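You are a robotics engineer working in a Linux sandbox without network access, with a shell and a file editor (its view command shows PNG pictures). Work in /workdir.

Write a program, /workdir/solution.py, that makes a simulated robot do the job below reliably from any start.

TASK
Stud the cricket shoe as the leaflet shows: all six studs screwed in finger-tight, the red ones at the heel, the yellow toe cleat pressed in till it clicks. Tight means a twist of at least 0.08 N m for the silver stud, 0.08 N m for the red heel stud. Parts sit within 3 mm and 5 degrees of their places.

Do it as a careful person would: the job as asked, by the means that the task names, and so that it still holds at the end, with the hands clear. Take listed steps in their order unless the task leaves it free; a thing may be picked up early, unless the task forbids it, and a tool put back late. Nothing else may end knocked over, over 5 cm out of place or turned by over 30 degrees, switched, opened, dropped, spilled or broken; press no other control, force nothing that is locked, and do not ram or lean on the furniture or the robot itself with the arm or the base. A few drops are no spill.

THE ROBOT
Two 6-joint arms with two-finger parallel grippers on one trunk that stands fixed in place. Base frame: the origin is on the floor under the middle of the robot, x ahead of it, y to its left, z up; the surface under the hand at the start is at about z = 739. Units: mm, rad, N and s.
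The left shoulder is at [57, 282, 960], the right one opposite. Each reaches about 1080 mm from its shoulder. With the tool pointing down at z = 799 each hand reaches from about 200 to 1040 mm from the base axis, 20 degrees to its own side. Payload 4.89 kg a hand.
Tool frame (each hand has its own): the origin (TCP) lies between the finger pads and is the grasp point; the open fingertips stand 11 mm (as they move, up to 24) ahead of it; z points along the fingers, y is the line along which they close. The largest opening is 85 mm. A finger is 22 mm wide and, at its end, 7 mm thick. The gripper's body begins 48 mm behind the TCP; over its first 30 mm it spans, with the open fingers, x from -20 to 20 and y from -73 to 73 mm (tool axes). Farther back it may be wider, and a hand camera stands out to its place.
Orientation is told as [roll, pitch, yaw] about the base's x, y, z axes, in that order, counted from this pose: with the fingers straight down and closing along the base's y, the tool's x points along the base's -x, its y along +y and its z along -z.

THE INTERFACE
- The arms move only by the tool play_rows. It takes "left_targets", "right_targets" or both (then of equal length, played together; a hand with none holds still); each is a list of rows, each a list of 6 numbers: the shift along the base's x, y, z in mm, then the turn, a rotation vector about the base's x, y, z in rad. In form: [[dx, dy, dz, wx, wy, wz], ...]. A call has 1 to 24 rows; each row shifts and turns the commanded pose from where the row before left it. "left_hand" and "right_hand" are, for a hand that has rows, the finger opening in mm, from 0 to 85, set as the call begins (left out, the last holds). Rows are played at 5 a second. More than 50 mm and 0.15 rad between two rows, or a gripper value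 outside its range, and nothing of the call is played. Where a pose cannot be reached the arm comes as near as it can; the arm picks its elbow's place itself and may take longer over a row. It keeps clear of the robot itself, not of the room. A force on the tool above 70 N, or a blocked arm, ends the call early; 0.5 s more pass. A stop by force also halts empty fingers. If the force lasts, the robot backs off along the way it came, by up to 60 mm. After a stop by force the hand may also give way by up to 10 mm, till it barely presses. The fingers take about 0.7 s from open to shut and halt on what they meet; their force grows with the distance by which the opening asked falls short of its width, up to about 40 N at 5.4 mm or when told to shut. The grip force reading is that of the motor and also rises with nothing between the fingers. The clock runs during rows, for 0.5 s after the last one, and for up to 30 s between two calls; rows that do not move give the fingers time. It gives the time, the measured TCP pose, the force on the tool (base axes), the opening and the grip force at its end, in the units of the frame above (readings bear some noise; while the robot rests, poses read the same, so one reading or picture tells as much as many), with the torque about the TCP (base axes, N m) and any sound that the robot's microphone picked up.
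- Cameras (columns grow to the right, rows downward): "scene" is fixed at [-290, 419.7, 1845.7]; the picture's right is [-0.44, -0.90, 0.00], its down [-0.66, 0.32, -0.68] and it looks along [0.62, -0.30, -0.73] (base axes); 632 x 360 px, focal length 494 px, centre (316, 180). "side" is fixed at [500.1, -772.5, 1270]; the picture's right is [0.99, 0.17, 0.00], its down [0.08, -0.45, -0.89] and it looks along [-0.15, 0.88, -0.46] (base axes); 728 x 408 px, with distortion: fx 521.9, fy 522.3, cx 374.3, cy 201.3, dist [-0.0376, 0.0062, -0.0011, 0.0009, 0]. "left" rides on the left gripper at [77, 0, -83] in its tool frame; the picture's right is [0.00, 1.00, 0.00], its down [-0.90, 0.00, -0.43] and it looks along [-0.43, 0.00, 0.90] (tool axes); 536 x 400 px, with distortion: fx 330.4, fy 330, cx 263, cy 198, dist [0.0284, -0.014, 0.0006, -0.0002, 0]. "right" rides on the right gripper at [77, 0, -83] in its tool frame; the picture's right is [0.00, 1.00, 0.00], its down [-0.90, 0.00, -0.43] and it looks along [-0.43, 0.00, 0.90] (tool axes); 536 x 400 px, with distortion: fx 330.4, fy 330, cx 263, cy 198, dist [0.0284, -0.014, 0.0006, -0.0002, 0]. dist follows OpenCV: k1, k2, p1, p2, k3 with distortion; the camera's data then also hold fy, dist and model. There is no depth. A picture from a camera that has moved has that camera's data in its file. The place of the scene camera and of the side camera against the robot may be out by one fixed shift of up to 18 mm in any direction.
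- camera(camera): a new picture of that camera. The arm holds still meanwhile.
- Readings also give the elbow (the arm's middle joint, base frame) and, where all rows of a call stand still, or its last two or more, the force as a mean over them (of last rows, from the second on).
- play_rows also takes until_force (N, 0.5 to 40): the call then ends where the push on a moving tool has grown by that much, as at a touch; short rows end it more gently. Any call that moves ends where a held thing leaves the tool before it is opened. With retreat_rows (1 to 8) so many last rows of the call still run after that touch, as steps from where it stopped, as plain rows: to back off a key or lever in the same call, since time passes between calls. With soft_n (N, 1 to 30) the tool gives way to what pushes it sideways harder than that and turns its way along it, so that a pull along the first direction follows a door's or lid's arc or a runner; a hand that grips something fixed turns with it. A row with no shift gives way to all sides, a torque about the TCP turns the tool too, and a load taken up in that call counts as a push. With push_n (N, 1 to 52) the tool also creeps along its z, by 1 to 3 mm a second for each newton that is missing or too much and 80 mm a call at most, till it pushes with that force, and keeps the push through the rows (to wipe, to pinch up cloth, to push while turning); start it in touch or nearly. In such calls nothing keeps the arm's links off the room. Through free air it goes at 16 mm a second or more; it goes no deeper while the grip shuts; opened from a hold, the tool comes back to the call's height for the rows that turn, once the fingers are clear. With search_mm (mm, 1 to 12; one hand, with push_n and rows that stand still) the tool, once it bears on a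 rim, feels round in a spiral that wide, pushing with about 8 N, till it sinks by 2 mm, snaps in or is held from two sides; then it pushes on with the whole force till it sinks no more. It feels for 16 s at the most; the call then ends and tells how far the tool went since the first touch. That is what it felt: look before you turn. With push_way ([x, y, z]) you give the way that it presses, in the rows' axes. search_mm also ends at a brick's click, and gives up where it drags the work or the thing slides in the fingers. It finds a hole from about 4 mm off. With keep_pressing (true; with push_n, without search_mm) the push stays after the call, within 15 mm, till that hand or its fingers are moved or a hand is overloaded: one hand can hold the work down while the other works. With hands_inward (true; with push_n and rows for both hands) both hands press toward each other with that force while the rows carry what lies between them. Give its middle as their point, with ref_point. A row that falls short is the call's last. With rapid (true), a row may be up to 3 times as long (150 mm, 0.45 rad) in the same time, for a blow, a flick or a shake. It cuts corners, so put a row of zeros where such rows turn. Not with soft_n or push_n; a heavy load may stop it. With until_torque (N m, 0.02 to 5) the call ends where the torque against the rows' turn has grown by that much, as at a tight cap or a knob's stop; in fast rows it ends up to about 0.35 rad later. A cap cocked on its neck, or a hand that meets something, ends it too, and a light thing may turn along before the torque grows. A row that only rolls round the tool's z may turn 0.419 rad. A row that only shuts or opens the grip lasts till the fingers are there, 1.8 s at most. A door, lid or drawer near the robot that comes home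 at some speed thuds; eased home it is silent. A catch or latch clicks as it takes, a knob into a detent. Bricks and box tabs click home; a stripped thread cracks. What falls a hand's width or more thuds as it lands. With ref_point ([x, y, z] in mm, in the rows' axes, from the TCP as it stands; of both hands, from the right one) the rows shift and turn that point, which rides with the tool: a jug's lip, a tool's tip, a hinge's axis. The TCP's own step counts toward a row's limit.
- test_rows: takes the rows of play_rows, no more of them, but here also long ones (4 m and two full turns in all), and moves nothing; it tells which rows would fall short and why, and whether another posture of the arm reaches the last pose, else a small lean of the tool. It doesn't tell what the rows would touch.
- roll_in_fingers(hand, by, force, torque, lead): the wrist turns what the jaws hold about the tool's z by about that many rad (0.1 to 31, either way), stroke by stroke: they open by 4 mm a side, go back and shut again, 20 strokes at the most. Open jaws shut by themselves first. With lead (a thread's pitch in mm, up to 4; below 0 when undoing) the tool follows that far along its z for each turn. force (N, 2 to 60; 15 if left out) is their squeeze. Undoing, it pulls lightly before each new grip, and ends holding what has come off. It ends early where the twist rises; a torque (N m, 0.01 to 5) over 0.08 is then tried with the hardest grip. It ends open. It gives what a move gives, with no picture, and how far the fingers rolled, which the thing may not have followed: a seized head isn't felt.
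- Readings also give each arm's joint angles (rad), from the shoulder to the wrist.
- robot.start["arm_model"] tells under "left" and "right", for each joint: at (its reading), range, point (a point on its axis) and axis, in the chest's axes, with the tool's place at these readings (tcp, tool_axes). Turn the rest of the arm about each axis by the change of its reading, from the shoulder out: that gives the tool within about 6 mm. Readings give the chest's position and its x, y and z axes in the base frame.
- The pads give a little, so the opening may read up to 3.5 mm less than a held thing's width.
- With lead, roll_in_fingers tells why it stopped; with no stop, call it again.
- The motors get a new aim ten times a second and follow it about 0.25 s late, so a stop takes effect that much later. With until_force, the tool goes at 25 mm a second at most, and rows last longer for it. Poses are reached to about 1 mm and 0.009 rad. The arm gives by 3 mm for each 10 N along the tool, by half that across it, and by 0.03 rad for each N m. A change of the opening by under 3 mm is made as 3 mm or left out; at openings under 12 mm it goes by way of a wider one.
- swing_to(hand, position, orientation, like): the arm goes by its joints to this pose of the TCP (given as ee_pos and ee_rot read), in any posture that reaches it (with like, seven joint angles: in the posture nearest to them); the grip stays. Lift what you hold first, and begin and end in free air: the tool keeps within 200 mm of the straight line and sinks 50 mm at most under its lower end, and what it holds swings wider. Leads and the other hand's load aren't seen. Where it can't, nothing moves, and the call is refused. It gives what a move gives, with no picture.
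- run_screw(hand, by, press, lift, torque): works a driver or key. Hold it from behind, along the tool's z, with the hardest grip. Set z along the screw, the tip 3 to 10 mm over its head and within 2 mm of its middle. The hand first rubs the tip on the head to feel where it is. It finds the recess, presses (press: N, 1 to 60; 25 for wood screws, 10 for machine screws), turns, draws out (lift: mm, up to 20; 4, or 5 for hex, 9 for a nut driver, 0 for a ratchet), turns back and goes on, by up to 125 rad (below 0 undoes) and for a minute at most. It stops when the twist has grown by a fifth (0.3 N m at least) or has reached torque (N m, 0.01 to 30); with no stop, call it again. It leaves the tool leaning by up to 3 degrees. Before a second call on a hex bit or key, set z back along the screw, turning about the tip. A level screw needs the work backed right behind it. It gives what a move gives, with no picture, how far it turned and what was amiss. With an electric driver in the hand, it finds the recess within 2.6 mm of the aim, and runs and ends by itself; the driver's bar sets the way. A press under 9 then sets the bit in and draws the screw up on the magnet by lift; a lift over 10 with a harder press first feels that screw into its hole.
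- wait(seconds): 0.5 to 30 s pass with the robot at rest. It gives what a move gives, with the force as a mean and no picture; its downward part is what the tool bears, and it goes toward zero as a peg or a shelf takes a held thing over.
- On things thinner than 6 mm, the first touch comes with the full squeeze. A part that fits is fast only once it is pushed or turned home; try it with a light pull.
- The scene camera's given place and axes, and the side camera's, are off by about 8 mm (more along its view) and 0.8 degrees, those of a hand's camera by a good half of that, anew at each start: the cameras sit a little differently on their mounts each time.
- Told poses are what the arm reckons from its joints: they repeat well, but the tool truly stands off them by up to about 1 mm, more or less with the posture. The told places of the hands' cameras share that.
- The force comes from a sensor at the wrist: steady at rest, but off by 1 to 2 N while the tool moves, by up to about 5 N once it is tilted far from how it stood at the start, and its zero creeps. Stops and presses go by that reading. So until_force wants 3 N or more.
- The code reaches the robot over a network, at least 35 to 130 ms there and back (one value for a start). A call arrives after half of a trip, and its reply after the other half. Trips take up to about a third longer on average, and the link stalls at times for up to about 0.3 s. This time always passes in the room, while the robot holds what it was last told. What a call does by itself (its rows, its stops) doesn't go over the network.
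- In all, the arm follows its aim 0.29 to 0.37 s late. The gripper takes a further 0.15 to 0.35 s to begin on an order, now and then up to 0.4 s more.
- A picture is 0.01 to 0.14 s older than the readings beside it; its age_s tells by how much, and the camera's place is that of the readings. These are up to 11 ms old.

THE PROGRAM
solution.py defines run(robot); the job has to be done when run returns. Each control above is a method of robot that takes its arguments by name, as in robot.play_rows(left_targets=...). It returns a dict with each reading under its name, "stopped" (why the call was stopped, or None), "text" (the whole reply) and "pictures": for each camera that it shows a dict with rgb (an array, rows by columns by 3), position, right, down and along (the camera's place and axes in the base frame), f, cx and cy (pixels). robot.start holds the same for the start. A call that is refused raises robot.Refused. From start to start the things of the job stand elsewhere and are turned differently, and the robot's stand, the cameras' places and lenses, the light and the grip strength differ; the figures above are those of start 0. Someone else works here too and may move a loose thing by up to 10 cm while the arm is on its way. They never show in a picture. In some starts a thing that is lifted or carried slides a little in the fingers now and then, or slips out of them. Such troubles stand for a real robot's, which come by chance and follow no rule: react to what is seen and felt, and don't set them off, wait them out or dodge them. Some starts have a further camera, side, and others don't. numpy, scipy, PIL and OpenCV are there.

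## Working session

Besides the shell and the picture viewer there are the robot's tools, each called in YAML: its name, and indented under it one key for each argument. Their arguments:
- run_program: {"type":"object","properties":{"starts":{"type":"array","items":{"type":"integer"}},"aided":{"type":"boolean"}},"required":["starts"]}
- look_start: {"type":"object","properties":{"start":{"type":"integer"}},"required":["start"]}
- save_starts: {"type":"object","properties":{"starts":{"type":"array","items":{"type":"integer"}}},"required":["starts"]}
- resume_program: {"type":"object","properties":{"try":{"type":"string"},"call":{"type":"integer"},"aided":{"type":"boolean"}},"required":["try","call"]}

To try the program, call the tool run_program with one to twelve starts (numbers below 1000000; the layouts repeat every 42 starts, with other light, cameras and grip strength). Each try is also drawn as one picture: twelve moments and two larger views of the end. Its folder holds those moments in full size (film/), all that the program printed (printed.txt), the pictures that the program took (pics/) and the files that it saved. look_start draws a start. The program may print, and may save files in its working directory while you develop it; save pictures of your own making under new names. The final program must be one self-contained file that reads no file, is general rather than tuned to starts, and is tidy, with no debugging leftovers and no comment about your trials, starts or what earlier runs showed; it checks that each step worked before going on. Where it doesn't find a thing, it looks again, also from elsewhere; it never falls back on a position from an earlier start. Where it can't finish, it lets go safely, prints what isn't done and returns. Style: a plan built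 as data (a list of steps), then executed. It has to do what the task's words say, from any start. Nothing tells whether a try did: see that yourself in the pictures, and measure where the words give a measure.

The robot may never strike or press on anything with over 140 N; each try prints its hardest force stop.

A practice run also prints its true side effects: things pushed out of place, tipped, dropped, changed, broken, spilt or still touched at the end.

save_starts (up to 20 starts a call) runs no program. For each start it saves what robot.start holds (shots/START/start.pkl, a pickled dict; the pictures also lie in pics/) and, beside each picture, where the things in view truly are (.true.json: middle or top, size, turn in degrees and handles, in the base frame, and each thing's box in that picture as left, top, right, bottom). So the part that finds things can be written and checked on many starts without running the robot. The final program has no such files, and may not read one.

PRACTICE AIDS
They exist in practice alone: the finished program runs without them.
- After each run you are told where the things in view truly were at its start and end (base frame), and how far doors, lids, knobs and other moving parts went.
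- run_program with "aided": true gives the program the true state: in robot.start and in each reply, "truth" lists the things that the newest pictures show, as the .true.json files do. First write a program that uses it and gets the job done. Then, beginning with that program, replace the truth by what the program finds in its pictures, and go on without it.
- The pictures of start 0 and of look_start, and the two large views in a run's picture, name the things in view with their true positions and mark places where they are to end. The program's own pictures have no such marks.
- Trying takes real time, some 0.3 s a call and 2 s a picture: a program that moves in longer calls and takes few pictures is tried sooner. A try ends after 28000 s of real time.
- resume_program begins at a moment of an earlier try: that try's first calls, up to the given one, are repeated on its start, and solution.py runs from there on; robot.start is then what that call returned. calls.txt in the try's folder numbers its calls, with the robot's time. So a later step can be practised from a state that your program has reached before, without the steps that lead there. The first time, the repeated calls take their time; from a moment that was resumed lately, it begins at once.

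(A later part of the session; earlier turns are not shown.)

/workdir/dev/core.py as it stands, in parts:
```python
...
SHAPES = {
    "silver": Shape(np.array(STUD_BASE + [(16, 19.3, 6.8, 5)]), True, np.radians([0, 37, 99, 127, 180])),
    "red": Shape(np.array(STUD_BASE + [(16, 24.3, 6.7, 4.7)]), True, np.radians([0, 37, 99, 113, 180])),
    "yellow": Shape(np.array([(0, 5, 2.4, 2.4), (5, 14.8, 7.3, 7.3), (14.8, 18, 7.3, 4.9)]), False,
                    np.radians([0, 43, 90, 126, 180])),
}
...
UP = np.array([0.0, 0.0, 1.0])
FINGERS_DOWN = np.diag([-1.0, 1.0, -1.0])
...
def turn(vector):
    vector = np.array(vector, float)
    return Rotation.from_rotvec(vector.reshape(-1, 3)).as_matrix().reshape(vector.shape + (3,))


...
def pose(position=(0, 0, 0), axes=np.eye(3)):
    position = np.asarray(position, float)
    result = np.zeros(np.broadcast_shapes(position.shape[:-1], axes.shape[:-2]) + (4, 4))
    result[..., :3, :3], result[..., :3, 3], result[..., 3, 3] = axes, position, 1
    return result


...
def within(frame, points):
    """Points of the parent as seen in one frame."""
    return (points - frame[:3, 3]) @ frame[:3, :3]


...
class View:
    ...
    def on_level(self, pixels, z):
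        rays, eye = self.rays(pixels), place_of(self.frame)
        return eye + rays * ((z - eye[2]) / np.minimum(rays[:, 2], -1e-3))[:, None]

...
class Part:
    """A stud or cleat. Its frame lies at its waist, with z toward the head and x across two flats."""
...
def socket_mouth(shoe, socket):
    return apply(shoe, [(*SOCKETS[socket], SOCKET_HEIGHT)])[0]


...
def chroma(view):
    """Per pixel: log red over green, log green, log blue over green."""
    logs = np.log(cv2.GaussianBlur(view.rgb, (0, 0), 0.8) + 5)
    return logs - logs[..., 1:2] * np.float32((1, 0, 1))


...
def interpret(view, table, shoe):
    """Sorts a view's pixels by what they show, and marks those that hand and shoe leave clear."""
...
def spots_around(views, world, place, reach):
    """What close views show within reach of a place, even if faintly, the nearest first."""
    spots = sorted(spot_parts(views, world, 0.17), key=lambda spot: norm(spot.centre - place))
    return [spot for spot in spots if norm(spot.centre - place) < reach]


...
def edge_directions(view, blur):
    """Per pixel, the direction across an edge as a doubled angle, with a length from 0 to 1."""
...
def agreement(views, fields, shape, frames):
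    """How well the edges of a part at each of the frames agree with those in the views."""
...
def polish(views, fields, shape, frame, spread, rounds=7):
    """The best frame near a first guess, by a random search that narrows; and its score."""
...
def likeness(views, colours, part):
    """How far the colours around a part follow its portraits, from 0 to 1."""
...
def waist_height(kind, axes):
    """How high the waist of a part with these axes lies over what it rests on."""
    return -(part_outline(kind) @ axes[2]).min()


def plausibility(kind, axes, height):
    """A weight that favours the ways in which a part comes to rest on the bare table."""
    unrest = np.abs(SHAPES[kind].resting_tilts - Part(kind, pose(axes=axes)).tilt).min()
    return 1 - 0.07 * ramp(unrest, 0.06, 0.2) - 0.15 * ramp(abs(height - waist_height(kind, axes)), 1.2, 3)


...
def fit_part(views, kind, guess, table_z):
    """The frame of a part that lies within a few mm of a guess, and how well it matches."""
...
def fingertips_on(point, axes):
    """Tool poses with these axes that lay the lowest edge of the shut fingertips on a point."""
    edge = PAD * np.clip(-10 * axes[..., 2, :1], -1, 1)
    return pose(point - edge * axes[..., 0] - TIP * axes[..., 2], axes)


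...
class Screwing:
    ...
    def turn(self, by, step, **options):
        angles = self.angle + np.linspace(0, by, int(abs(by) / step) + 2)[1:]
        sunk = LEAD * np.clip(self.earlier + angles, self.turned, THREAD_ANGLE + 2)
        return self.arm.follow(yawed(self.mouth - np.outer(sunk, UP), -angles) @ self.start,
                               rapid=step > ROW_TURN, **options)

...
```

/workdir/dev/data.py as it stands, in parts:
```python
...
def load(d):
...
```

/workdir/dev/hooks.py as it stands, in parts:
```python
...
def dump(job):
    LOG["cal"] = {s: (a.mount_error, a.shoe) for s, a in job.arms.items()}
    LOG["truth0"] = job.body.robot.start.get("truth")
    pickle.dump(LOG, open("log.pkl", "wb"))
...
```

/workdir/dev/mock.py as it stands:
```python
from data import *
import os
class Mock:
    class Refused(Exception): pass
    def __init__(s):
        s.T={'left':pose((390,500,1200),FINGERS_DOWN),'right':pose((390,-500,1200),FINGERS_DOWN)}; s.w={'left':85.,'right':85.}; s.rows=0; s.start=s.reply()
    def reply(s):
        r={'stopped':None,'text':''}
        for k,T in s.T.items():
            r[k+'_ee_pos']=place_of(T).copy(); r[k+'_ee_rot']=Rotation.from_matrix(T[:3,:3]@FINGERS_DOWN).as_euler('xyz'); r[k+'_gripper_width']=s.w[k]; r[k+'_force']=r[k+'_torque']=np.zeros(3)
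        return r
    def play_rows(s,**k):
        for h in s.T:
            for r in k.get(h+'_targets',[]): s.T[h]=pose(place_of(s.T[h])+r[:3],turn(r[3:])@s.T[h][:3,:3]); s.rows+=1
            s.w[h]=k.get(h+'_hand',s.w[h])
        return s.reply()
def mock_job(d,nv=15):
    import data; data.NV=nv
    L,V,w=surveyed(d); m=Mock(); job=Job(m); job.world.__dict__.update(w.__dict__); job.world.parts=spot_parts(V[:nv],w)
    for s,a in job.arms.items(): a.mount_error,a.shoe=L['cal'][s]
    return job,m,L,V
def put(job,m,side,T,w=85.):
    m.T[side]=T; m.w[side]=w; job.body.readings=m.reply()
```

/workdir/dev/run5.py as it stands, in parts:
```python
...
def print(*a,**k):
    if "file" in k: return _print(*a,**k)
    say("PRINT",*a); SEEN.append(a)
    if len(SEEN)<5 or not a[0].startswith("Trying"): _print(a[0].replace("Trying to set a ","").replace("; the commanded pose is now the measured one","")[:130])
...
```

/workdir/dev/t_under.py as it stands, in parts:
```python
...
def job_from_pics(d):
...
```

```bash
cd /workdir/dev && cat > t_flip.py <<'E'
from t_under import *
import core
job,m,V=job_from_pics('/workdir/runs/048_start892247'); w=job.world
_pol=core.polish
def pol(views,fields,shape,frame,spread,rounds=7):
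    f,s=_pol(views,fields,shape,frame,spread,rounds); p=Part('yellow',f)
    print('   tilt %.0f z %.1f rest %.1f edges %.3f like %.3f plaus %.2f'%(np.degrees(p.tilt),f[2,3]-w.table_z,waist_height('yellow',f[:3,:3]),s,likeness(views,[chroma(v) for v in views],p),plausibility('yellow',f[:3,:3],f[2,3]-w.table_z))); return f,s
core.polish=pol
for ns in((736,738,740),(757,759,761)):
    vs=[v for v in V if v.n in ns]; a=job.arms[vs[0].side]
    for v in vs: v.opening=25.; interpret(v,a.table_colour,a.shoe)
    place=vs[0].on_level([(263,165)],w.table_z+8)[0]
    sp=spots_around(vs,w,place,85); print([(p.kind,within(w.shoe,p.centre).round(1)) for p in sp], a.shoe[2,3]-w.table_z)
    f,mt=core.fit_part(vs,'yellow',sp[0].centre,w.table_z); p=Part('yellow',f); print(within(w.shoe,p.centre),np.degrees(p.tilt),mt)
E
python t_flip.py
```

```text
[('yellow', array([ -84., -148.,   10.]))] 0.0
   tilt 2 z 10.3 rest 11.6 edges 0.556 like 0.977 plaus 1.00
   tilt 27 z 10.4 rest 11.2 edges 0.425 like 0.928 plaus 0.93
   tilt 81 z 8.6 rest 8.1 edges 0.329 like 0.931 plaus 0.95
   tilt 139 z 8.8 rest 8.1 edges 0.305 like 0.945 plaus 0.93
   tilt 179 z 6.8 rest 6.6 edges 0.585 like 0.972 plaus 1.00
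   tilt 4 z 10.6 rest 11.6 edges 0.560 like 0.977 plaus 0.99
   tilt 50 z 9.6 rest 9.7 edges 0.314 like 0.942 plaus 0.97
   tilt 81 z 8.6 rest 8.2 edges 0.299 like 0.930 plaus 0.95
   tilt 169 z 7.8 rest 7.3 edges 0.511 like 0.953 plaus 0.94
   tilt 24 z 10.8 rest 11.4 edges 0.442 like 0.931 plaus 0.93
   tilt 99 z 9.9 rest 7.6 edges 0.302 like 0.917 plaus 0.86
   tilt 125 z 9.1 rest 7.8 edges 0.243 like 0.895 plaus 0.99
   tilt 179 z 6.8 rest 6.6 edges 0.586 like 0.971 plaus 1.00
[ -83.18 -147.57    6.75] 178.77093716941985 0.5855926855260972
[('yellow', array([-104., -120.,   10.]))] 0.7477303311051173
   tilt 4 z 10.0 rest 11.6 edges 0.538 like 0.977 plaus 0.96
   tilt 34 z 10.3 rest 10.7 edges 0.387 like 0.906 plaus 0.95
   tilt 90 z 7.2 rest 7.2 edges 0.299 like 0.893 plaus 1.00
   tilt 137 z 7.7 rest 8.1 edges 0.337 like 0.903 plaus 0.93
   tilt 176 z 6.6 rest 6.8 edges 0.546 like 0.974 plaus 1.00
   tilt 4 z 10.1 rest 11.6 edges 0.537 like 0.977 plaus 0.97
   tilt 51 z 10.0 rest 9.7 edges 0.301 like 0.920 plaus 0.96
   tilt 83 z 7.6 rest 7.9 edges 0.304 like 0.898 plaus 0.97
   tilt 166 z 6.2 rest 7.5 edges 0.470 like 0.940 plaus 0.93
   tilt 23 z 10.3 rest 11.4 edges 0.416 like 0.934 plaus 0.93
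   tilt 84 z 7.2 rest 7.8 edges 0.299 like 0.897 plaus 0.98
   tilt 139 z 8.4 rest 8.1 edges 0.335 like 0.915 plaus 0.93
   tilt 176 z 6.6 rest 6.8 edges 0.548 like 0.974 plaus 0.99
[-104.36 -120.54    6.57] 175.69057793154153 0.5479983437198007
```

```bash
cd /workdir && ls sets dev; nproc; ls runs | wc -l; ls runs/*/log.pkl | wc -l; grep -h -A14 "OFFER" $(ls runs/04[1-7]*/trace.txt runs/03[6-9]*/trace.txt 2>/dev/null | head -3) | grep -B2 -A13 "TRUE yellow" | cut -c1-230 | tail -50
```

```text
dev:
ba0.py
build.sh
cal.pkl
core.py
data.py
ed.py
final_v1.py
final_v2.py
final_v3.py
final_v4.py
final_v5.py
final_v6.py
final_v7.py
hooks.py
lib0.py
lint.py
mk_cal.py
mk_close.py
mk_set.py
mk_worlds.py
mock.py
mont.py
run1.py
run2.py
run3.py
run4.py
run5.py
run6.py
run7.py
run8.py
run9.py
seg.sh
shoes.py
state.py
sum.py
t_blocks.py
t_cal.py
t_cal2.py
t_cal3.py
t_cal4.py
t_cal5.py
t_cal6.py
t_cal7.py
t_cands.py
t_carry.py
t_carve.py
t_col.py
t_col2.py
t_cover.py
t_dims.py
t_drops.py
t_falls.py
t_fing.py
t_fits.py
t_flip.py
t_held.py
t_insp.py
t_insp2.py
t_leaf.py
t_map.py
t_mc.py
t_plan.py
t_poke.py
t_pose.py
t_roll.py
t_silver.py
t_slide.py
t_sur.py
t_under.py
tq.py
tr.sh
w_259294.pkl
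w_271982.pkl
w_392700.pkl
w_589281.pkl
w_604845.pkl
w_686045.pkl
w_750216.pkl
w_949618.pkl

sets:
021_start0.pkl
021_start25.pkl
021_start8.pkl
021_start9.pkl
022_start1.pkl
022_start10.pkl
022_start11.pkl
022_start12.pkl
022_start2.pkl
022_start3.pkl
022_start4.pkl
022_start5.pkl
022_start6.pkl
022_start7.pkl
024_start12.pkl
024_start13.pkl
024_start14.pkl
024_start15.pkl
024_start16.pkl
024_start17.pkl
024_start18.pkl
024_start19.pkl
024_start20.pkl
024_start6.pkl
028_start18.pkl
028_start20.pkl
028_start21.pkl
028_start22.pkl
028_start23.pkl
028_start24.pkl
028_start26.pkl
028_start27.pkl
028_start28.pkl
034_start30.pkl
034_start31.pkl
034_start32.pkl
034_start33.pkl
034_start34.pkl
034_start35.pkl
034_start36.pkl
034_start37.pkl
034_start38.pkl
034_start39.pkl
035_start4200.pkl
035_start4201.pkl
035_start4202.pkl
035_start4203.pkl
035_start4204.pkl
035_start4205.pkl
035_start4206.pkl
035_start4207.pkl
035_start4208.pkl
035_start4209.pkl
036_start4207.pkl
036_start4210.pkl
036_start4211.pkl
036_start4212.pkl
036_start4213.pkl
036_start4214.pkl
036_start4215.pkl
036_start4216.pkl
036_start4217.pkl
036_start4218.pkl
036_start4219.pkl
2
220
147
--
OFFER socket shift [-0.   -0.42 -0.02] tip [ 0.28  0.07 -7.11] pulled [0.1 0.  0.6]
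   TRUE yellow [763.0, -195.0, 930.0] yaw 7.0 tilt 47 [917.0, 942.0]
646 1399.0 r glide<begin<set_in 3 [764.6, -194.5, 953.8] [0.002, -0.004, 0.129] F [-0.3, -0.4, 5.4] Tz -0.01 w 15.2 30.3
647 1400.6 r glide<begin<set_in 4 [764.5, -194.5, 953.8] [0.003, -0.004, 0.129] F [0.2, 0.0, 1.3] Tz 0.0 w 15.2 30.7
648 1402.0 r grip<release<begin 1 [764.5, -194.5, 953.8] [0.003, -0.004, 0.129] F [-0.1, 0.4, 1.2] Tz -0.01 w 24.0 0.2
649 1404.0 r withdraw<release<begin 6 [764.1, -194.4, 997.1] [0.003, -0.004, 0.129] F [-0.2, 0.4, 0.6] Tz -0.05 w 24.0 0.1
650 1405.6 r grip<finish<fasten 1 [764.1, -194.4, 997.5] [0.003, -0.002, 0.129] F [-0.4, 0.5, 0.1] Tz -0.07 w 0.0 23.7
651 1406.8 r travel<finish<fasten 2 [760.7, -195.6, 1001.3] [0.003, -0.004, 0.129] F [0.2, 0.5, 0.6] Tz -0.03 w 0.0 24.9
652 1409.2 r glide<come_down<finish 4 [760.5, -195.5, 966.2] [0.003, -0.004, 0.129] F [0.0, 0.5, 1.1] Tz 0.01 w 0.0 24.4
653 1411.8 r glide<come_down<finish 15 [760.6, -195.4, 962.5] [0.003, -0.002, 0.129] F [-0.2, 0.0, 1.8] Tz 0.01 w 0.0 24.3 stopped in row 10 (right hand): the force on the tool changed by as much as was asked; the commanded pose n
654 1413.4 r glide<finish<fasten 4 [760.7, -195.4, 962.2] [0.002, -0.004, 0.129] F [-1.0, -0.8, 6.4] Tz 0.0 w 0.0 21.0
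655 1415.0 r glide<finish<fasten 4 [759.1, -195.4, 962.1] [0.003, -0.005, 0.129] F [-1.6, 0.0, 10.4] Tz 0.0 w 0.0 21.0
656 1416.6 r glide<finish<fasten 4 [759.2, -195.3, 961.9] [0.002, -0.007, 0.129] F [-1.4, 0.1, 13.9] Tz 0.0 w 0.0 20.9
657 1418.2 r glide<finish<fasten 4 [759.6, -195.2, 961.9] [-0.003, -0.004, 0.129] F [-1.5, 0.7, 17.6] Tz -0.01 w 0.0 21.6
658 1419.8 r glide<finish<fasten 4 [759.0, -195.4, 961.8] [-0.003, -0.007, 0.129] F [-1.9, 1.5, 23.5] Tz -0.02 w 0.0 21.2
--
--
OFFER socket shift [ 0.04 -0.41  0.15] tip [ 0.08  0.06 -4.82] pulled [-0.1  0.1  0.7]
   TRUE yellow [515.0, -209.0, 916.0] yaw 48.0 tilt 0 [907.0, 925.0]
646 1316.4 l glide<begin<set_in 3 [514.6, -208.6, 939.8] [0.003, -0.005, -0.787] F [-0.3, 0.3, 7.1] Tz 0.01 w 14.7 38.7
647 1317.8 l glide<begin<set_in 4 [514.6, -208.7, 939.9] [0.003, -0.003, -0.787] F [-0.4, 0.2, 1.2] Tz 0.02 w 14.7 39.1
648 1319.1 l grip<release<begin 1 [514.6, -208.7, 939.9] [0.002, -0.003, -0.787] F [-0.1, 0.3, 1.0] Tz 0.02 w 23.1 0.1
649 1320.9 l withdraw<release<begin 6 [514.7, -208.9, 983.1] [0.002, -0.003, -0.787] F [-0.5, -0.3, -0.1] Tz -0.01 w 23.1 0.0
650 1322.4 l grip<finish<fasten 1 [514.6, -208.9, 983.4] [0.002, -0.003, -0.787] F [-0.5, 0.1, -0.2] Tz 0.0 w 0.0 27.8
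651 1323.5 l travel<finish<fasten 2 [514.5, -208.8, 990.7] [0.002, -0.003, -0.787] F [-0.5, 0.4, -0.2] Tz 0.01 w 0.0 28.1
652 1325.7 l glide<come_down<finish 4 [514.4, -208.5, 955.8] [0.003, -0.003, -0.787] F [-0.7, 0.4, 0.8] Tz 0.02 w 0.0 28.8
653 1328.9 l glide<come_down<finish 15 [514.5, -208.8, 948.9] [0.002, -0.003, -0.787] F [-0.7, 0.2, 1.6] Tz 0.01 w 0.0 28.9 stopped in row 13 (left hand): the force on the tool changed by as much as was asked; the commanded pose n
654 1330.3 l glide<finish<fasten 4 [514.6, -208.9, 948.8] [0.003, -0.005, -0.787] F [-0.8, 0.6, 4.8] Tz 0.01 w 0.0 28.5
655 1331.8 l glide<finish<fasten 4 [514.7, -209.1, 948.6] [0.003, -0.007, -0.787] F [-1.2, 1.4, 10.1] Tz 0.01 w 0.0 29.0
656 1333.2 l glide<finish<fasten 4 [514.4, -209.0, 948.5] [0.003, -0.011, -0.787] F [0.2, 1.5, 13.8] Tz 0.01 w 0.0 28.8
657 1334.7 l glide<finish<fasten 4 [514.6, -208.6, 947.4] [0.003, -0.011, -0.787] F [0.1, 2.0, 17.6] Tz 0.02 w 0.0 29.1 heard: snap
658 1336.4 l glide<finish<fasten 5 [514.0, -208.5, 948.5] [0.002, -0.004, -0.787] F [-0.4, 0.3, 0.6] Tz 0.01 w 0.0 28.5
```

```bash
cd /workdir && cat dev/mk_set.py dev/t_held.py; echo ---; grep -h "fit_part yellow" runs/*/trace.txt | awk '{for(i=1;i<=NF;i++) if($i=="tilt") print int(($(i+1)+5)/10)*10}' | sort -n | uniq -c | tr '\n' ';'; echo; for f in runs/*/trace.txt; do awk -v f=$f '/===== toe/{t=1} t&&/OFFER/{print f, $0}' $f; done | sed 's/runs.//; s/.trace.txt OFFER socket shift//' | sed 's/\[[^]]*\] tip/ tip/' | awk '{print}' | sed 's/ pulled.*//' | tr '\n' ';' | cut -c1-6000
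```

```text
# builds /workdir/sets/*.pkl: one file per run folder with the close views of each fit
from data import *
import os
os.makedirs('/workdir/sets',exist_ok=True)
R=pickle.load(open('/tmp/fitlist.pkl','rb'))
for d in sorted({r[0] for r in R}):
    if os.path.exists(f'sets/{d}.pkl') or not os.path.exists(f'runs/{d}/log.pkl'): continue
    L,V=load('runs/'+d); shoe=L['cal']['right'][1]; S=[]
    T={s:table_chroma([v for v in V[1:15] if v.side==s],shoe) for s in('left','right')}
    for v in V: v.table=T[v.side]; v.readings=None
    for _,n,kind,c,tilt,match,guess,tt in [r for r in R if r[0]==d]:
        vs=V[n-2:n+1]; ts=[t for t in (vs[-1].truth or []) if t['size'][0]<20 and norm(np.array(t['centre'])-c)<12]
        t0=[t for t in (vs[0].truth or []) if t['size'][0]<20 and norm(np.array(t['centre'])-c)<12]
        S.append(dict(d=d,n=n,kind=kind,guess=guess,views=vs,truth=ts[0] if ts else None,first=t0[0] if t0 else None,shoe=shoe,tilt=tilt,match=match))
    pickle.dump(S,open(f'sets/{d}.pkl','wb'))
from data import *
import re
out=[]
for f in sorted(glob.glob('/workdir/runs/%s_*/trace.txt'%sys.argv[1])):
    L=open(f).read().split('\n'); V=None
    for i,a in enumerate(L):
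        m=re.search(r'track (\w+) shift\(tool\) \[(.*?)\] match (\S+) at \[(.*?)\]',a)
        if m and float(m[4].split()[2])<35:
            s=np.array(m[2].split(),float); t=re.search(r'tilt (\d+)',L[i+1]); pk=[l for l in L[:i] if l.startswith('PICK')][-1]; want=int(re.search(r'to tilt (\d+)',pk)[1])
            if float(m[3])<0.28 or norm(s)>1.7 or (t and abs(int(t[1])-want)>5):
                V=V or load(f[:-10])[1]; v=V[int(L[i-1].split()[-1])]
                q=v.project(apply(v.tool,[(0,0,22)])[0]); im=cv2.resize(cv2.getRectSubPix(v.rgb,(100,100),tuple(map(float,q))),(200,200),interpolation=cv2.INTER_CUBIC)
                out.append(label(label(im*1.5,'%s m%s s%.1f'%(f.split('start')[1][:-10],m[3],norm(s))),'%s tilt %s/%d w%.1f'%('offer' if 'offer' in L[i-2] else 'put',t and t[1],want,v.opening),(3,192)))
save(tile(out,6))
---
     83 0;     10 10;      2 20;      1 40;      1 50;      1 80;    153 90;      1 100;      4 130;      1 150;
021_start0  tip [ 0.28  0.11 -4.2 ];021_start25  tip [ 0.29  0.02 -4.68];021_start8  tip [-0.13 -0.03  0.16];021_start9  tip [ 0.18  0.04 -4.39];022_start1  tip [ 0.48 -0.03 -4.32];022_start10  tip [ 0.19 -0.   -4.19];022_start11  tip [-0.15 -0.18 -3.87];022_start2  tip [ 0.05 -0.16 -0.5 ];022_start3  tip [ 0.54 -0.03 -5.08];022_start4  tip [-0.26  0.16  0.41];022_start5  tip [ 0.04  0.41 -4.62];022_start7  tip [-0.02 -0.12 -3.6 ];024_start12  tip [-0.06  0.6  -3.2 ];024_start13  tip [ 0.13  0.03 -4.51];024_start15  tip [ 0.2   0.06 -4.22];024_start16  tip [ 0.09 -0.19 -4.32];024_start17  tip [-0.08 -0.41 -4.33];024_start19  tip [-0.21  0.87 -3.14];024_start6  tip [ 0.16  0.25 -3.85];028_start18  tip [-0.28 -0.05 -3.68];028_start20  tip [-0.32 -0.25 -3.53];028_start21  tip [-0.1  -0.18 -4.83];028_start22  tip [-0.29  0.55 -3.05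];028_start23  tip [-0.18 -0.29 -3.8 ];028_start24  tip [ 0.2  -0.03 -4.05];028_start26  tip [ 0.39 -0.17 -4.23];028_start27  tip [-0.04 -0.05 -3.84];028_start28  tip [-0.29  0.39 -3.65];034_start30  tip [-0.02  0.13 -4.06];034_start31  tip [-0.25  0.16 -4.17];034_start32  tip [ 0.54  0.29 -4.53];034_start33  tip [ 0.24 -0.07 -4.1 ];034_start34  tip [ 0.04  0.27 -3.81];034_start35  tip [-0.36 -0.01 -3.98];034_start36  tip [-0.14  0.06 -4.52];034_start37  tip [-0.    0.09 -3.86];034_start38  tip [-0.08 -0.36 -4.24];034_start39  tip [ 0.22  0.31 -5.19];035_start4200  tip [ 0.27 -0.33 -4.06];035_start4201  tip [-0.26 -0.1  -4.42];035_start4202  tip [ 0.11 -0.05 -4.4 ];035_start4203  tip [-0.08 -0.07 -4.34];035_start4204  tip [-0.15 -0.29 -4.07];035_start4205  tip [-0.2  -0.55 -3.3 ];035_start4206  tip [-0.11 -0.07 -3.64];035_start4207  tip [-0.26  0.23 -4.56];035_start4208  tip [-0.62 -0.26 -3.55];035_start4209  tip [-0.13 -0.03  0.05];036_start4207  tip [ 0.28  0.07 -7.11];036_start4211  tip [ 0.08  0.06 -4.82];036_start4212  tip [ 0.57 -0.03 -4.49];036_start4213  tip [-0.1  -0.11 -4.42];036_start4214  tip [-0.31 -0.19 -3.53];036_start4215  tip [ 0.24  0.39 -4.33];036_start4216  tip [ 0.06 -0.12 -4.13];036_start4218  tip [-0.54  0.37 -3.51];036_start4219  tip [-0.22 -0.35 -3.84];037_start4207  tip [ 0.01 -0.15 -3.66];037_start4217  tip [-0.65 -0.18 -3.3 ];037_start4220  tip [-0.1   0.   -4.09];037_start4221  tip [-0.28  0.06 -3.21];037_start4222  tip [ 0.2  -0.21 -4.34];037_start4223  tip [-0.26 -0.29 -3.5 ];037_start4224  tip [ 0.26  0.33 -4.43];037_start4226  tip [ 0.32  0.32 -3.77];038_start4210  tip [-0.23  0.11 -4.05];038_start4227  tip [-0.29  0.17 -4.01];038_start4228  tip [-0.12 -0.08 -3.31];038_start4229  tip [ 0.16  0.05 -4.92];038_start4230  tip [-0.04  0.29 -4.09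];038_start4231  tip [ 0.27 -0.32 -4.27];038_start4232  tip [ 0.08 -0.9   0.52];038_start4232  tip [-0.01 -0.19 -4.16];038_start4234  tip [ 0.03 -0.32 -3.84];038_start4235  tip [ 0.27 -0.15 -4.63];038_start4267  tip [ 0.3  -0.14 -4.06];039_start4233  tip [-0.24  0.13 -3.8 ];039_start4236  tip [ 0.24 -0.21 -3.94];039_start4237  tip [ 0.5   0.11 -4.33];039_start4238  tip [ 0.1   0.27 -4.39];039_start4239  tip [-0.32  0.22 -4.03];039_start4309  tip [-0.58 -0.14 -3.71];041_start30013  tip [-0.28 -0.43 -4.14];041_start8441  tip [ 0.25 -0.1  -4.03];
```

```bash
cd /workdir/dev && cat > t_flip2.py <<'E'
from t_under import *
import core
FLIP=pose(UP*-3.2,turn((np.pi,0,0)))
def both(vs,f,tz):
    fields=[edge_directions(v,0.4) for v in vs]; col=[chroma(v) for v in vs]; out=[]
    for g in(f,f@FLIP):
        g,s=polish(vs,fields,SHAPES['yellow'],g,(0.25,0.25,0.5,0.06,0.06,0.06))
        out.append((s,likeness(vs,col,Part('yellow',g))**5,plausibility('yellow',g[:3,:3],g[2,3]-tz),g[2,3]-tz))
    return np.array(out)
C=[]
for p in sorted(glob.glob('/workdir/sets/*.pkl')):
    for s in pickle.load(open(p,'rb')):
        if s['kind']=='yellow' and s['tilt']<15:
            f,m=fit_part(s['views'],'yellow',s['guess'],s['shoe'][2,3]); C.append((s['d'],s['views'],f,s['shoe'][2,3]))
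job,m,V=job_from_pics('/workdir/runs/048_start892247'); w=job.world
for ns in((736,738,740),(757,759,761)):
    vs=[v for v in V if v.n in ns]; a=job.arms[vs[0].side]
    for v in vs: v.opening=25.; interpret(v,a.table_colour,a.shoe)
    sp=spots_around(vs,w,vs[0].on_level([(263,165)],w.table_z+8)[0],85)
    f,mt=fit_part(vs,'yellow',sp[0].centre,w.table_z); C.append(('UPSIDE',vs,f@FLIP,w.table_z))
pickle.dump(C,open('/tmp/cleats.pkl','wb'))
for d,vs,f,tz in C:
    o=both(vs,f,tz); r=o[1]/o[0]
    print(d[-10:],'z %.1f edges %.2f ratio e %.3f c %.3f p %.2f all %.3f'%(o[0,3],o[0,0],r[0],r[1],r[2],r[:3].prod()))
E
time python t_flip2.py
```

```text
021_start0 z 11.7 edges 0.54 ratio e 0.887 c 0.992 p 0.96 all 0.844
21_start25 z 11.3 edges 0.63 ratio e 0.843 c 0.972 p 0.96 all 0.786
021_start8 z 12.6 edges 0.61 ratio e 0.861 c 1.004 p 0.86 all 0.741
021_start9 z 11.0 edges 0.62 ratio e 0.852 c 0.986 p 1.00 all 0.840
022_start1 z 11.4 edges 0.60 ratio e 0.852 c 0.986 p 0.96 all 0.804
22_start10 z 11.4 edges 0.63 ratio e 0.843 c 0.985 p 0.97 all 0.807
22_start11 z 11.6 edges 0.59 ratio e 0.927 c 0.988 p 0.91 all 0.835
022_start2 z 11.6 edges 0.55 ratio e 0.894 c 0.994 p 0.96 all 0.851
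022_start3 z 11.0 edges 0.61 ratio e 0.826 c 0.979 p 1.00 all 0.809
022_start4 z 12.2 edges 0.57 ratio e 0.840 c 0.981 p 0.95 all 0.779
022_start5 z 10.9 edges 0.59 ratio e 0.849 c 0.995 p 0.99 all 0.837
022_start7 z 11.8 edges 0.56 ratio e 0.897 c 0.986 p 0.96 all 0.854
24_start12 z 12.4 edges 0.57 ratio e 0.916 c 0.943 p 0.93 all 0.799
24_start13 z 12.1 edges 0.57 ratio e 0.885 c 0.997 p 0.91 all 0.799
24_start15 z 11.0 edges 0.54 ratio e 0.862 c 1.008 p 1.00 all 0.869
24_start16 z 11.4 edges 0.51 ratio e 0.933 c 0.978 p 1.00 all 0.911
24_start17 z 12.4 edges 0.57 ratio e 0.875 c 1.006 p 0.89 all 0.787
24_start19 z 12.2 edges 0.60 ratio e 0.856 c 0.988 p 0.90 all 0.761
024_start6 z 12.3 edges 0.58 ratio e 0.879 c 0.981 p 0.94 all 0.812
024_start6 z 12.1 edges 0.56 ratio e 0.970 c 0.977 p 0.88 all 0.836
28_start18 z 12.2 edges 0.57 ratio e 0.906 c 1.000 p 0.88 all 0.795
28_start20 z 11.6 edges 0.59 ratio e 0.862 c 0.999 p 0.93 all 0.799
28_start21 z 10.9 edges 0.63 ratio e 0.876 c 0.996 p 1.00 all 0.872
28_start22 z 7.3 edges 0.41 ratio e 0.410 c 0.488 p 1.01 all 0.201
28_start22 z 12.3 edges 0.59 ratio e 0.922 c 0.999 p 0.92 all 0.846
28_start23 z 12.9 edges 0.59 ratio e 0.869 c 0.979 p 0.88 all 0.747
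28_start24 z 10.8 edges 0.57 ratio e 0.902 c 1.006 p 0.99 all 0.899
28_start26 z 11.9 edges 0.59 ratio e 0.905 c 0.976 p 0.95 all 0.841
28_start27 z 12.0 edges 0.59 ratio e 0.892 c 0.974 p 0.91 all 0.788
28_start28 z 11.4 edges 0.59 ratio e 0.892 c 0.988 p 0.97 all 0.856
34_start30 z 13.1 edges 0.53 ratio e 0.913 c 1.013 p 0.87 all 0.810
34_start31 z 10.9 edges 0.60 ratio e 0.892 c 1.012 p 1.00 all 0.903
34_start32 z 12.2 edges 0.59 ratio e 0.881 c 0.996 p 0.94 all 0.822
34_start33 z 10.7 edges 0.59 ratio e 0.892 c 0.994 p 0.99 all 0.874
34_start34 z 11.3 edges 0.63 ratio e 0.862 c 0.998 p 0.94 all 0.810
34_start35 z 11.5 edges 0.63 ratio e 0.877 c 0.984 p 0.97 all 0.836
34_start36 z 11.6 edges 0.57 ratio e 0.896 c 0.990 p 0.96 all 0.854
34_start37 z 8.6 edges 0.40 ratio e 0.793 c 0.764 p 0.95 all 0.575
34_start37 z 12.5 edges 0.58 ratio e 0.881 c 1.007 p 0.89 all 0.791
34_start38 z 11.3 edges 0.62 ratio e 0.859 c 0.980 p 0.97 all 0.814
34_start39 z 10.6 edges 0.60 ratio e 0.842 c 0.986 p 1.00 all 0.830
_start4200 z 11.5 edges 0.62 ratio e 0.877 c 0.994 p 0.94 all 0.817
_start4201 z 10.7 edges 0.60 ratio e 0.893 c 1.024 p 1.00 all 0.914
_start4202 z 11.1 edges 0.61 ratio e 0.872 c 0.993 p 0.99 all 0.857
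_start4203 z 10.8 edges 0.63 ratio e 0.864 c 0.991 p 0.97 all 0.833
_start4204 z 11.7 edges 0.56 ratio e 0.896 c 0.994 p 0.93 all 0.831
_start4205 z 12.2 edges 0.61 ratio e 0.847 c 0.985 p 0.91 all 0.761
_start4206 z 12.9 edges 0.60 ratio e 0.879 c 0.996 p 0.86 all 0.754
_start4207 z 11.7 edges 0.57 ratio e 0.894 c 0.986 p 0.94 all 0.827
_start4208 z 11.7 edges 0.62 ratio e 0.827 c 1.014 p 0.92 all 0.774
_start4209 z 11.9 edges 0.57 ratio e 0.928 c 1.007 p 0.90 all 0.844
_start4211 z 11.7 edges 0.59 ratio e 0.863 c 0.991 p 0.94 all 0.802
_start4212 z 12.1 edges 0.57 ratio e 0.916 c 0.993 p 0.89 all 0.811
_start4213 z 11.1 edges 0.61 ratio e 0.866 c 1.004 p 0.97 all 0.846
_start4214 z 11.8 edges 0.58 ratio e 0.857 c 0.990 p 0.93 all 0.793
_start4215 z 10.4 edges 0.59 ratio e 0.900 c 1.007 p 1.00 all 0.907
_start4216 z 11.5 edges 0.60 ratio e 0.863 c 0.999 p 0.95 all 0.820
_start4218 z 12.2 edges 0.58 ratio e 0.875 c 0.997 p 0.92 all 0.802
_start4219 z 11.8 edges 0.60 ratio e 0.884 c 1.010 p 0.92 all 0.825
UPSIDE z 10.4 edges 0.56 ratio e 1.053 c 0.960 p 1.00 all 1.011
UPSIDE z 9.8 edges 0.54 ratio e 1.017 c 0.978 p 1.05 all 1.045
real	2m52.823s
user	2m41.585s
sys	0m2.575s
```

```bash
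cd /workdir/dev && cat > t_flip3.py <<'E'
from data import *
C=pickle.load(open('/tmp/cleats.pkl','rb'))
FLIP=pose(UP*-3.2,turn((np.pi,0,0)))
S=SHAPES['yellow']
stem=S._replace(pieces=S.pieces[:1]); top=S._replace(pieces=np.array([(18,18,4.9,4.9)])); tip=S._replace(pieces=np.array([(0,0,2.4,2.4)]))
for d,vs,f,tz in C:
    fields=[edge_directions(v,0.4) for v in vs]
    a=agreement(vs,fields,top,f[None])[0]; b=agreement(vs,fields,stem,(f@FLIP)[None])[0]; c=agreement(vs,fields,tip,(f@FLIP)[None])[0]
    print(d[-6:],'%.2f %.2f %.2f'%(a,b,c),end=' | ')
E
python t_flip3.py
cat > t_touch.py <<'E'
from data import *
import re,os
out=[]
for f in sorted(glob.glob('/workdir/runs/0[34]*/trace.txt')):
    t=open(f).read()
    if '===== toe' not in t or not os.path.exists(f[:-9]+'log.pkl'): continue
    L=[l for l in t.split('===== toe')[-1].split('\n') if 'come_down<finish' in l]
    if len(L)<2: continue
    l=L[1]; a=re.findall(r'\[(.*?)\]',l); side={'l':'left','r':'right'}[l.split()[2]]
    T=pose(eval(a[0]),Rotation.from_euler('xyz',eval(a[1])).as_matrix()@FINGERS_DOWN)
    shoe=pickle.load(open(f[:-9]+'log.pkl','rb'))['cal'][side][1]
    touch=fingertips_on(socket_mouth(shoe,'toe')+UP*12.5,T[:3,:3])
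    out.append('%s %.1f (lean %.0f)'%(f.split('start')[1][:-10],T[2,3]-touch[2,3],np.degrees(np.arccos(-T[2,2]))))
print('; '.join(out))
E
echo; python t_touch.py
```

```text
start0 0.20 0.02 0.01 | tart25 0.30 0.00 0.01 | start8 0.27 0.02 0.02 | start9 0.29 0.04 0.03 | start1 0.27 0.01 -0.00 | tart10 0.29 0.03 0.02 | tart11 0.21 0.04 0.03 | start2 0.23 0.03 0.02 | start3 0.30 0.02 0.01 | start4 0.26 0.02 0.01 | start5 0.26 0.02 0.01 | start7 0.23 0.02 0.00 | tart12 0.24 0.05 0.05 | tart13 0.22 0.03 0.02 | tart15 0.22 0.01 -0.00 | tart16 0.16 -0.01 -0.01 | tart17 0.23 0.03 0.02 | tart19 0.27 0.03 0.03 | start6 0.24 0.01 0.01 | start6 0.21 0.04 0.03 | tart18 0.19 0.03 0.02 | tart20 0.25 0.03 0.03 | tart21 0.26 0.03 0.02 | tart22 0.25 -0.03 0.13 | tart22 0.20 0.05 0.03 | tart23 0.26 0.04 0.02 | tart24 0.21 0.04 0.03 | tart26 0.24 0.05 0.05 | tart27 0.24 0.02 0.02 | tart28 0.25 0.03 0.03 | tart30 0.18 0.03 0.03 | tart31 0.24 0.04 0.03 | tart32 0.25 0.03 0.01 | tart33 0.23 0.03 0.01 | tart34 0.29 0.04 0.03 | tart35 0.27 0.03 0.02 | tart36 0.21 0.02 0.01 | tart37 0.21 -0.04 0.12 | tart37 0.23 0.03 0.03 | tart38 0.28 0.03 0.02 | tart39 0.26 -0.01 -0.00 | rt4200 0.28 0.06 0.04 | rt4201 0.23 0.02 0.02 | rt4202 0.26 0.03 0.01 | rt4203 0.29 0.03 0.02 | rt4204 0.21 0.02 0.02 | rt4205 0.28 0.03 0.02 | rt4206 0.25 0.03 0.02 | rt4207 0.24 0.04 0.03 | rt4208 0.28 0.01 0.02 | rt4209 0.20 0.05 0.05 | rt4211 0.26 0.03 0.02 | rt4212 0.20 0.03 0.04 | rt4213 0.26 0.03 0.01 | rt4214 0.25 0.03 0.02 | rt4215 0.22 0.02 -0.00 | rt4216 0.26 0.04 0.03 | rt4218 0.25 0.03 0.01 | rt4219 0.24 0.04 0.03 | UPSIDE 0.15 0.16 0.10 | UPSIDE 0.11 0.07 0.06 | 
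30 1.4 (lean 0); 31 1.2 (lean 0); 32 1.2 (lean 0); 33 1.5 (lean 0); 34 1.0 (lean 0); 35 1.6 (lean 14); 36 1.2 (lean 0); 37 1.2 (lean 0); 38 1.3 (lean 0); 39 1.0 (lean 0); 4200 1.6 (lean 0); 4201 1.7 (lean 0); 4202 1.2 (lean 14); 4203 1.5 (lean 4); 4204 1.2 (lean 0); 4205 1.0 (lean 0); 4206 1.2 (lean 0); 4207 1.5 (lean 14); 4208 1.7 (lean 0); 4209 2.1 (lean 4); 4207 4.3 (lean 0); 4211 1.2 (lean 0); 4212 1.2 (lean 7); 4213 1.5 (lean 0); 4214 1.1 (lean 0); 4215 1.1 (lean 0); 4216 1.0 (lean 0); 4218 1.5 (lean 0); 4219 1.4 (lean 0); 4207 1.3 (lean 14); 4217 2.1 (lean 3); 4220 1.6 (lean 11); 4221 1.3 (lean 7); 4222 1.2 (lean 0); 4223 1.1 (lean 0); 4224 1.0 (lean 0); 4226 1.1 (lean 0); 4210 1.5 (lean 0); 4227 1.4 (lean 0); 4228 1.2 (lean 0); 4229 1.1 (lean 0); 4230 1.5 (lean 0); 4231 1.3 (lean 0); 4232 1.2 (lean 0); 4234 1.3 (lean 0); 4235 1.4 (lean 14); 4267 0.7 (lean 35); 4233 0.9 (lean 0); 4236 1.1 (lean 0); 4237 0.8 (lean 14); 4238 1.0 (lean 0); 4239 1.4 (lean 0); 4309 1.0 (lean 35); 30013 1.3 (lean 35); 8441 1.4 (lean 0)
```

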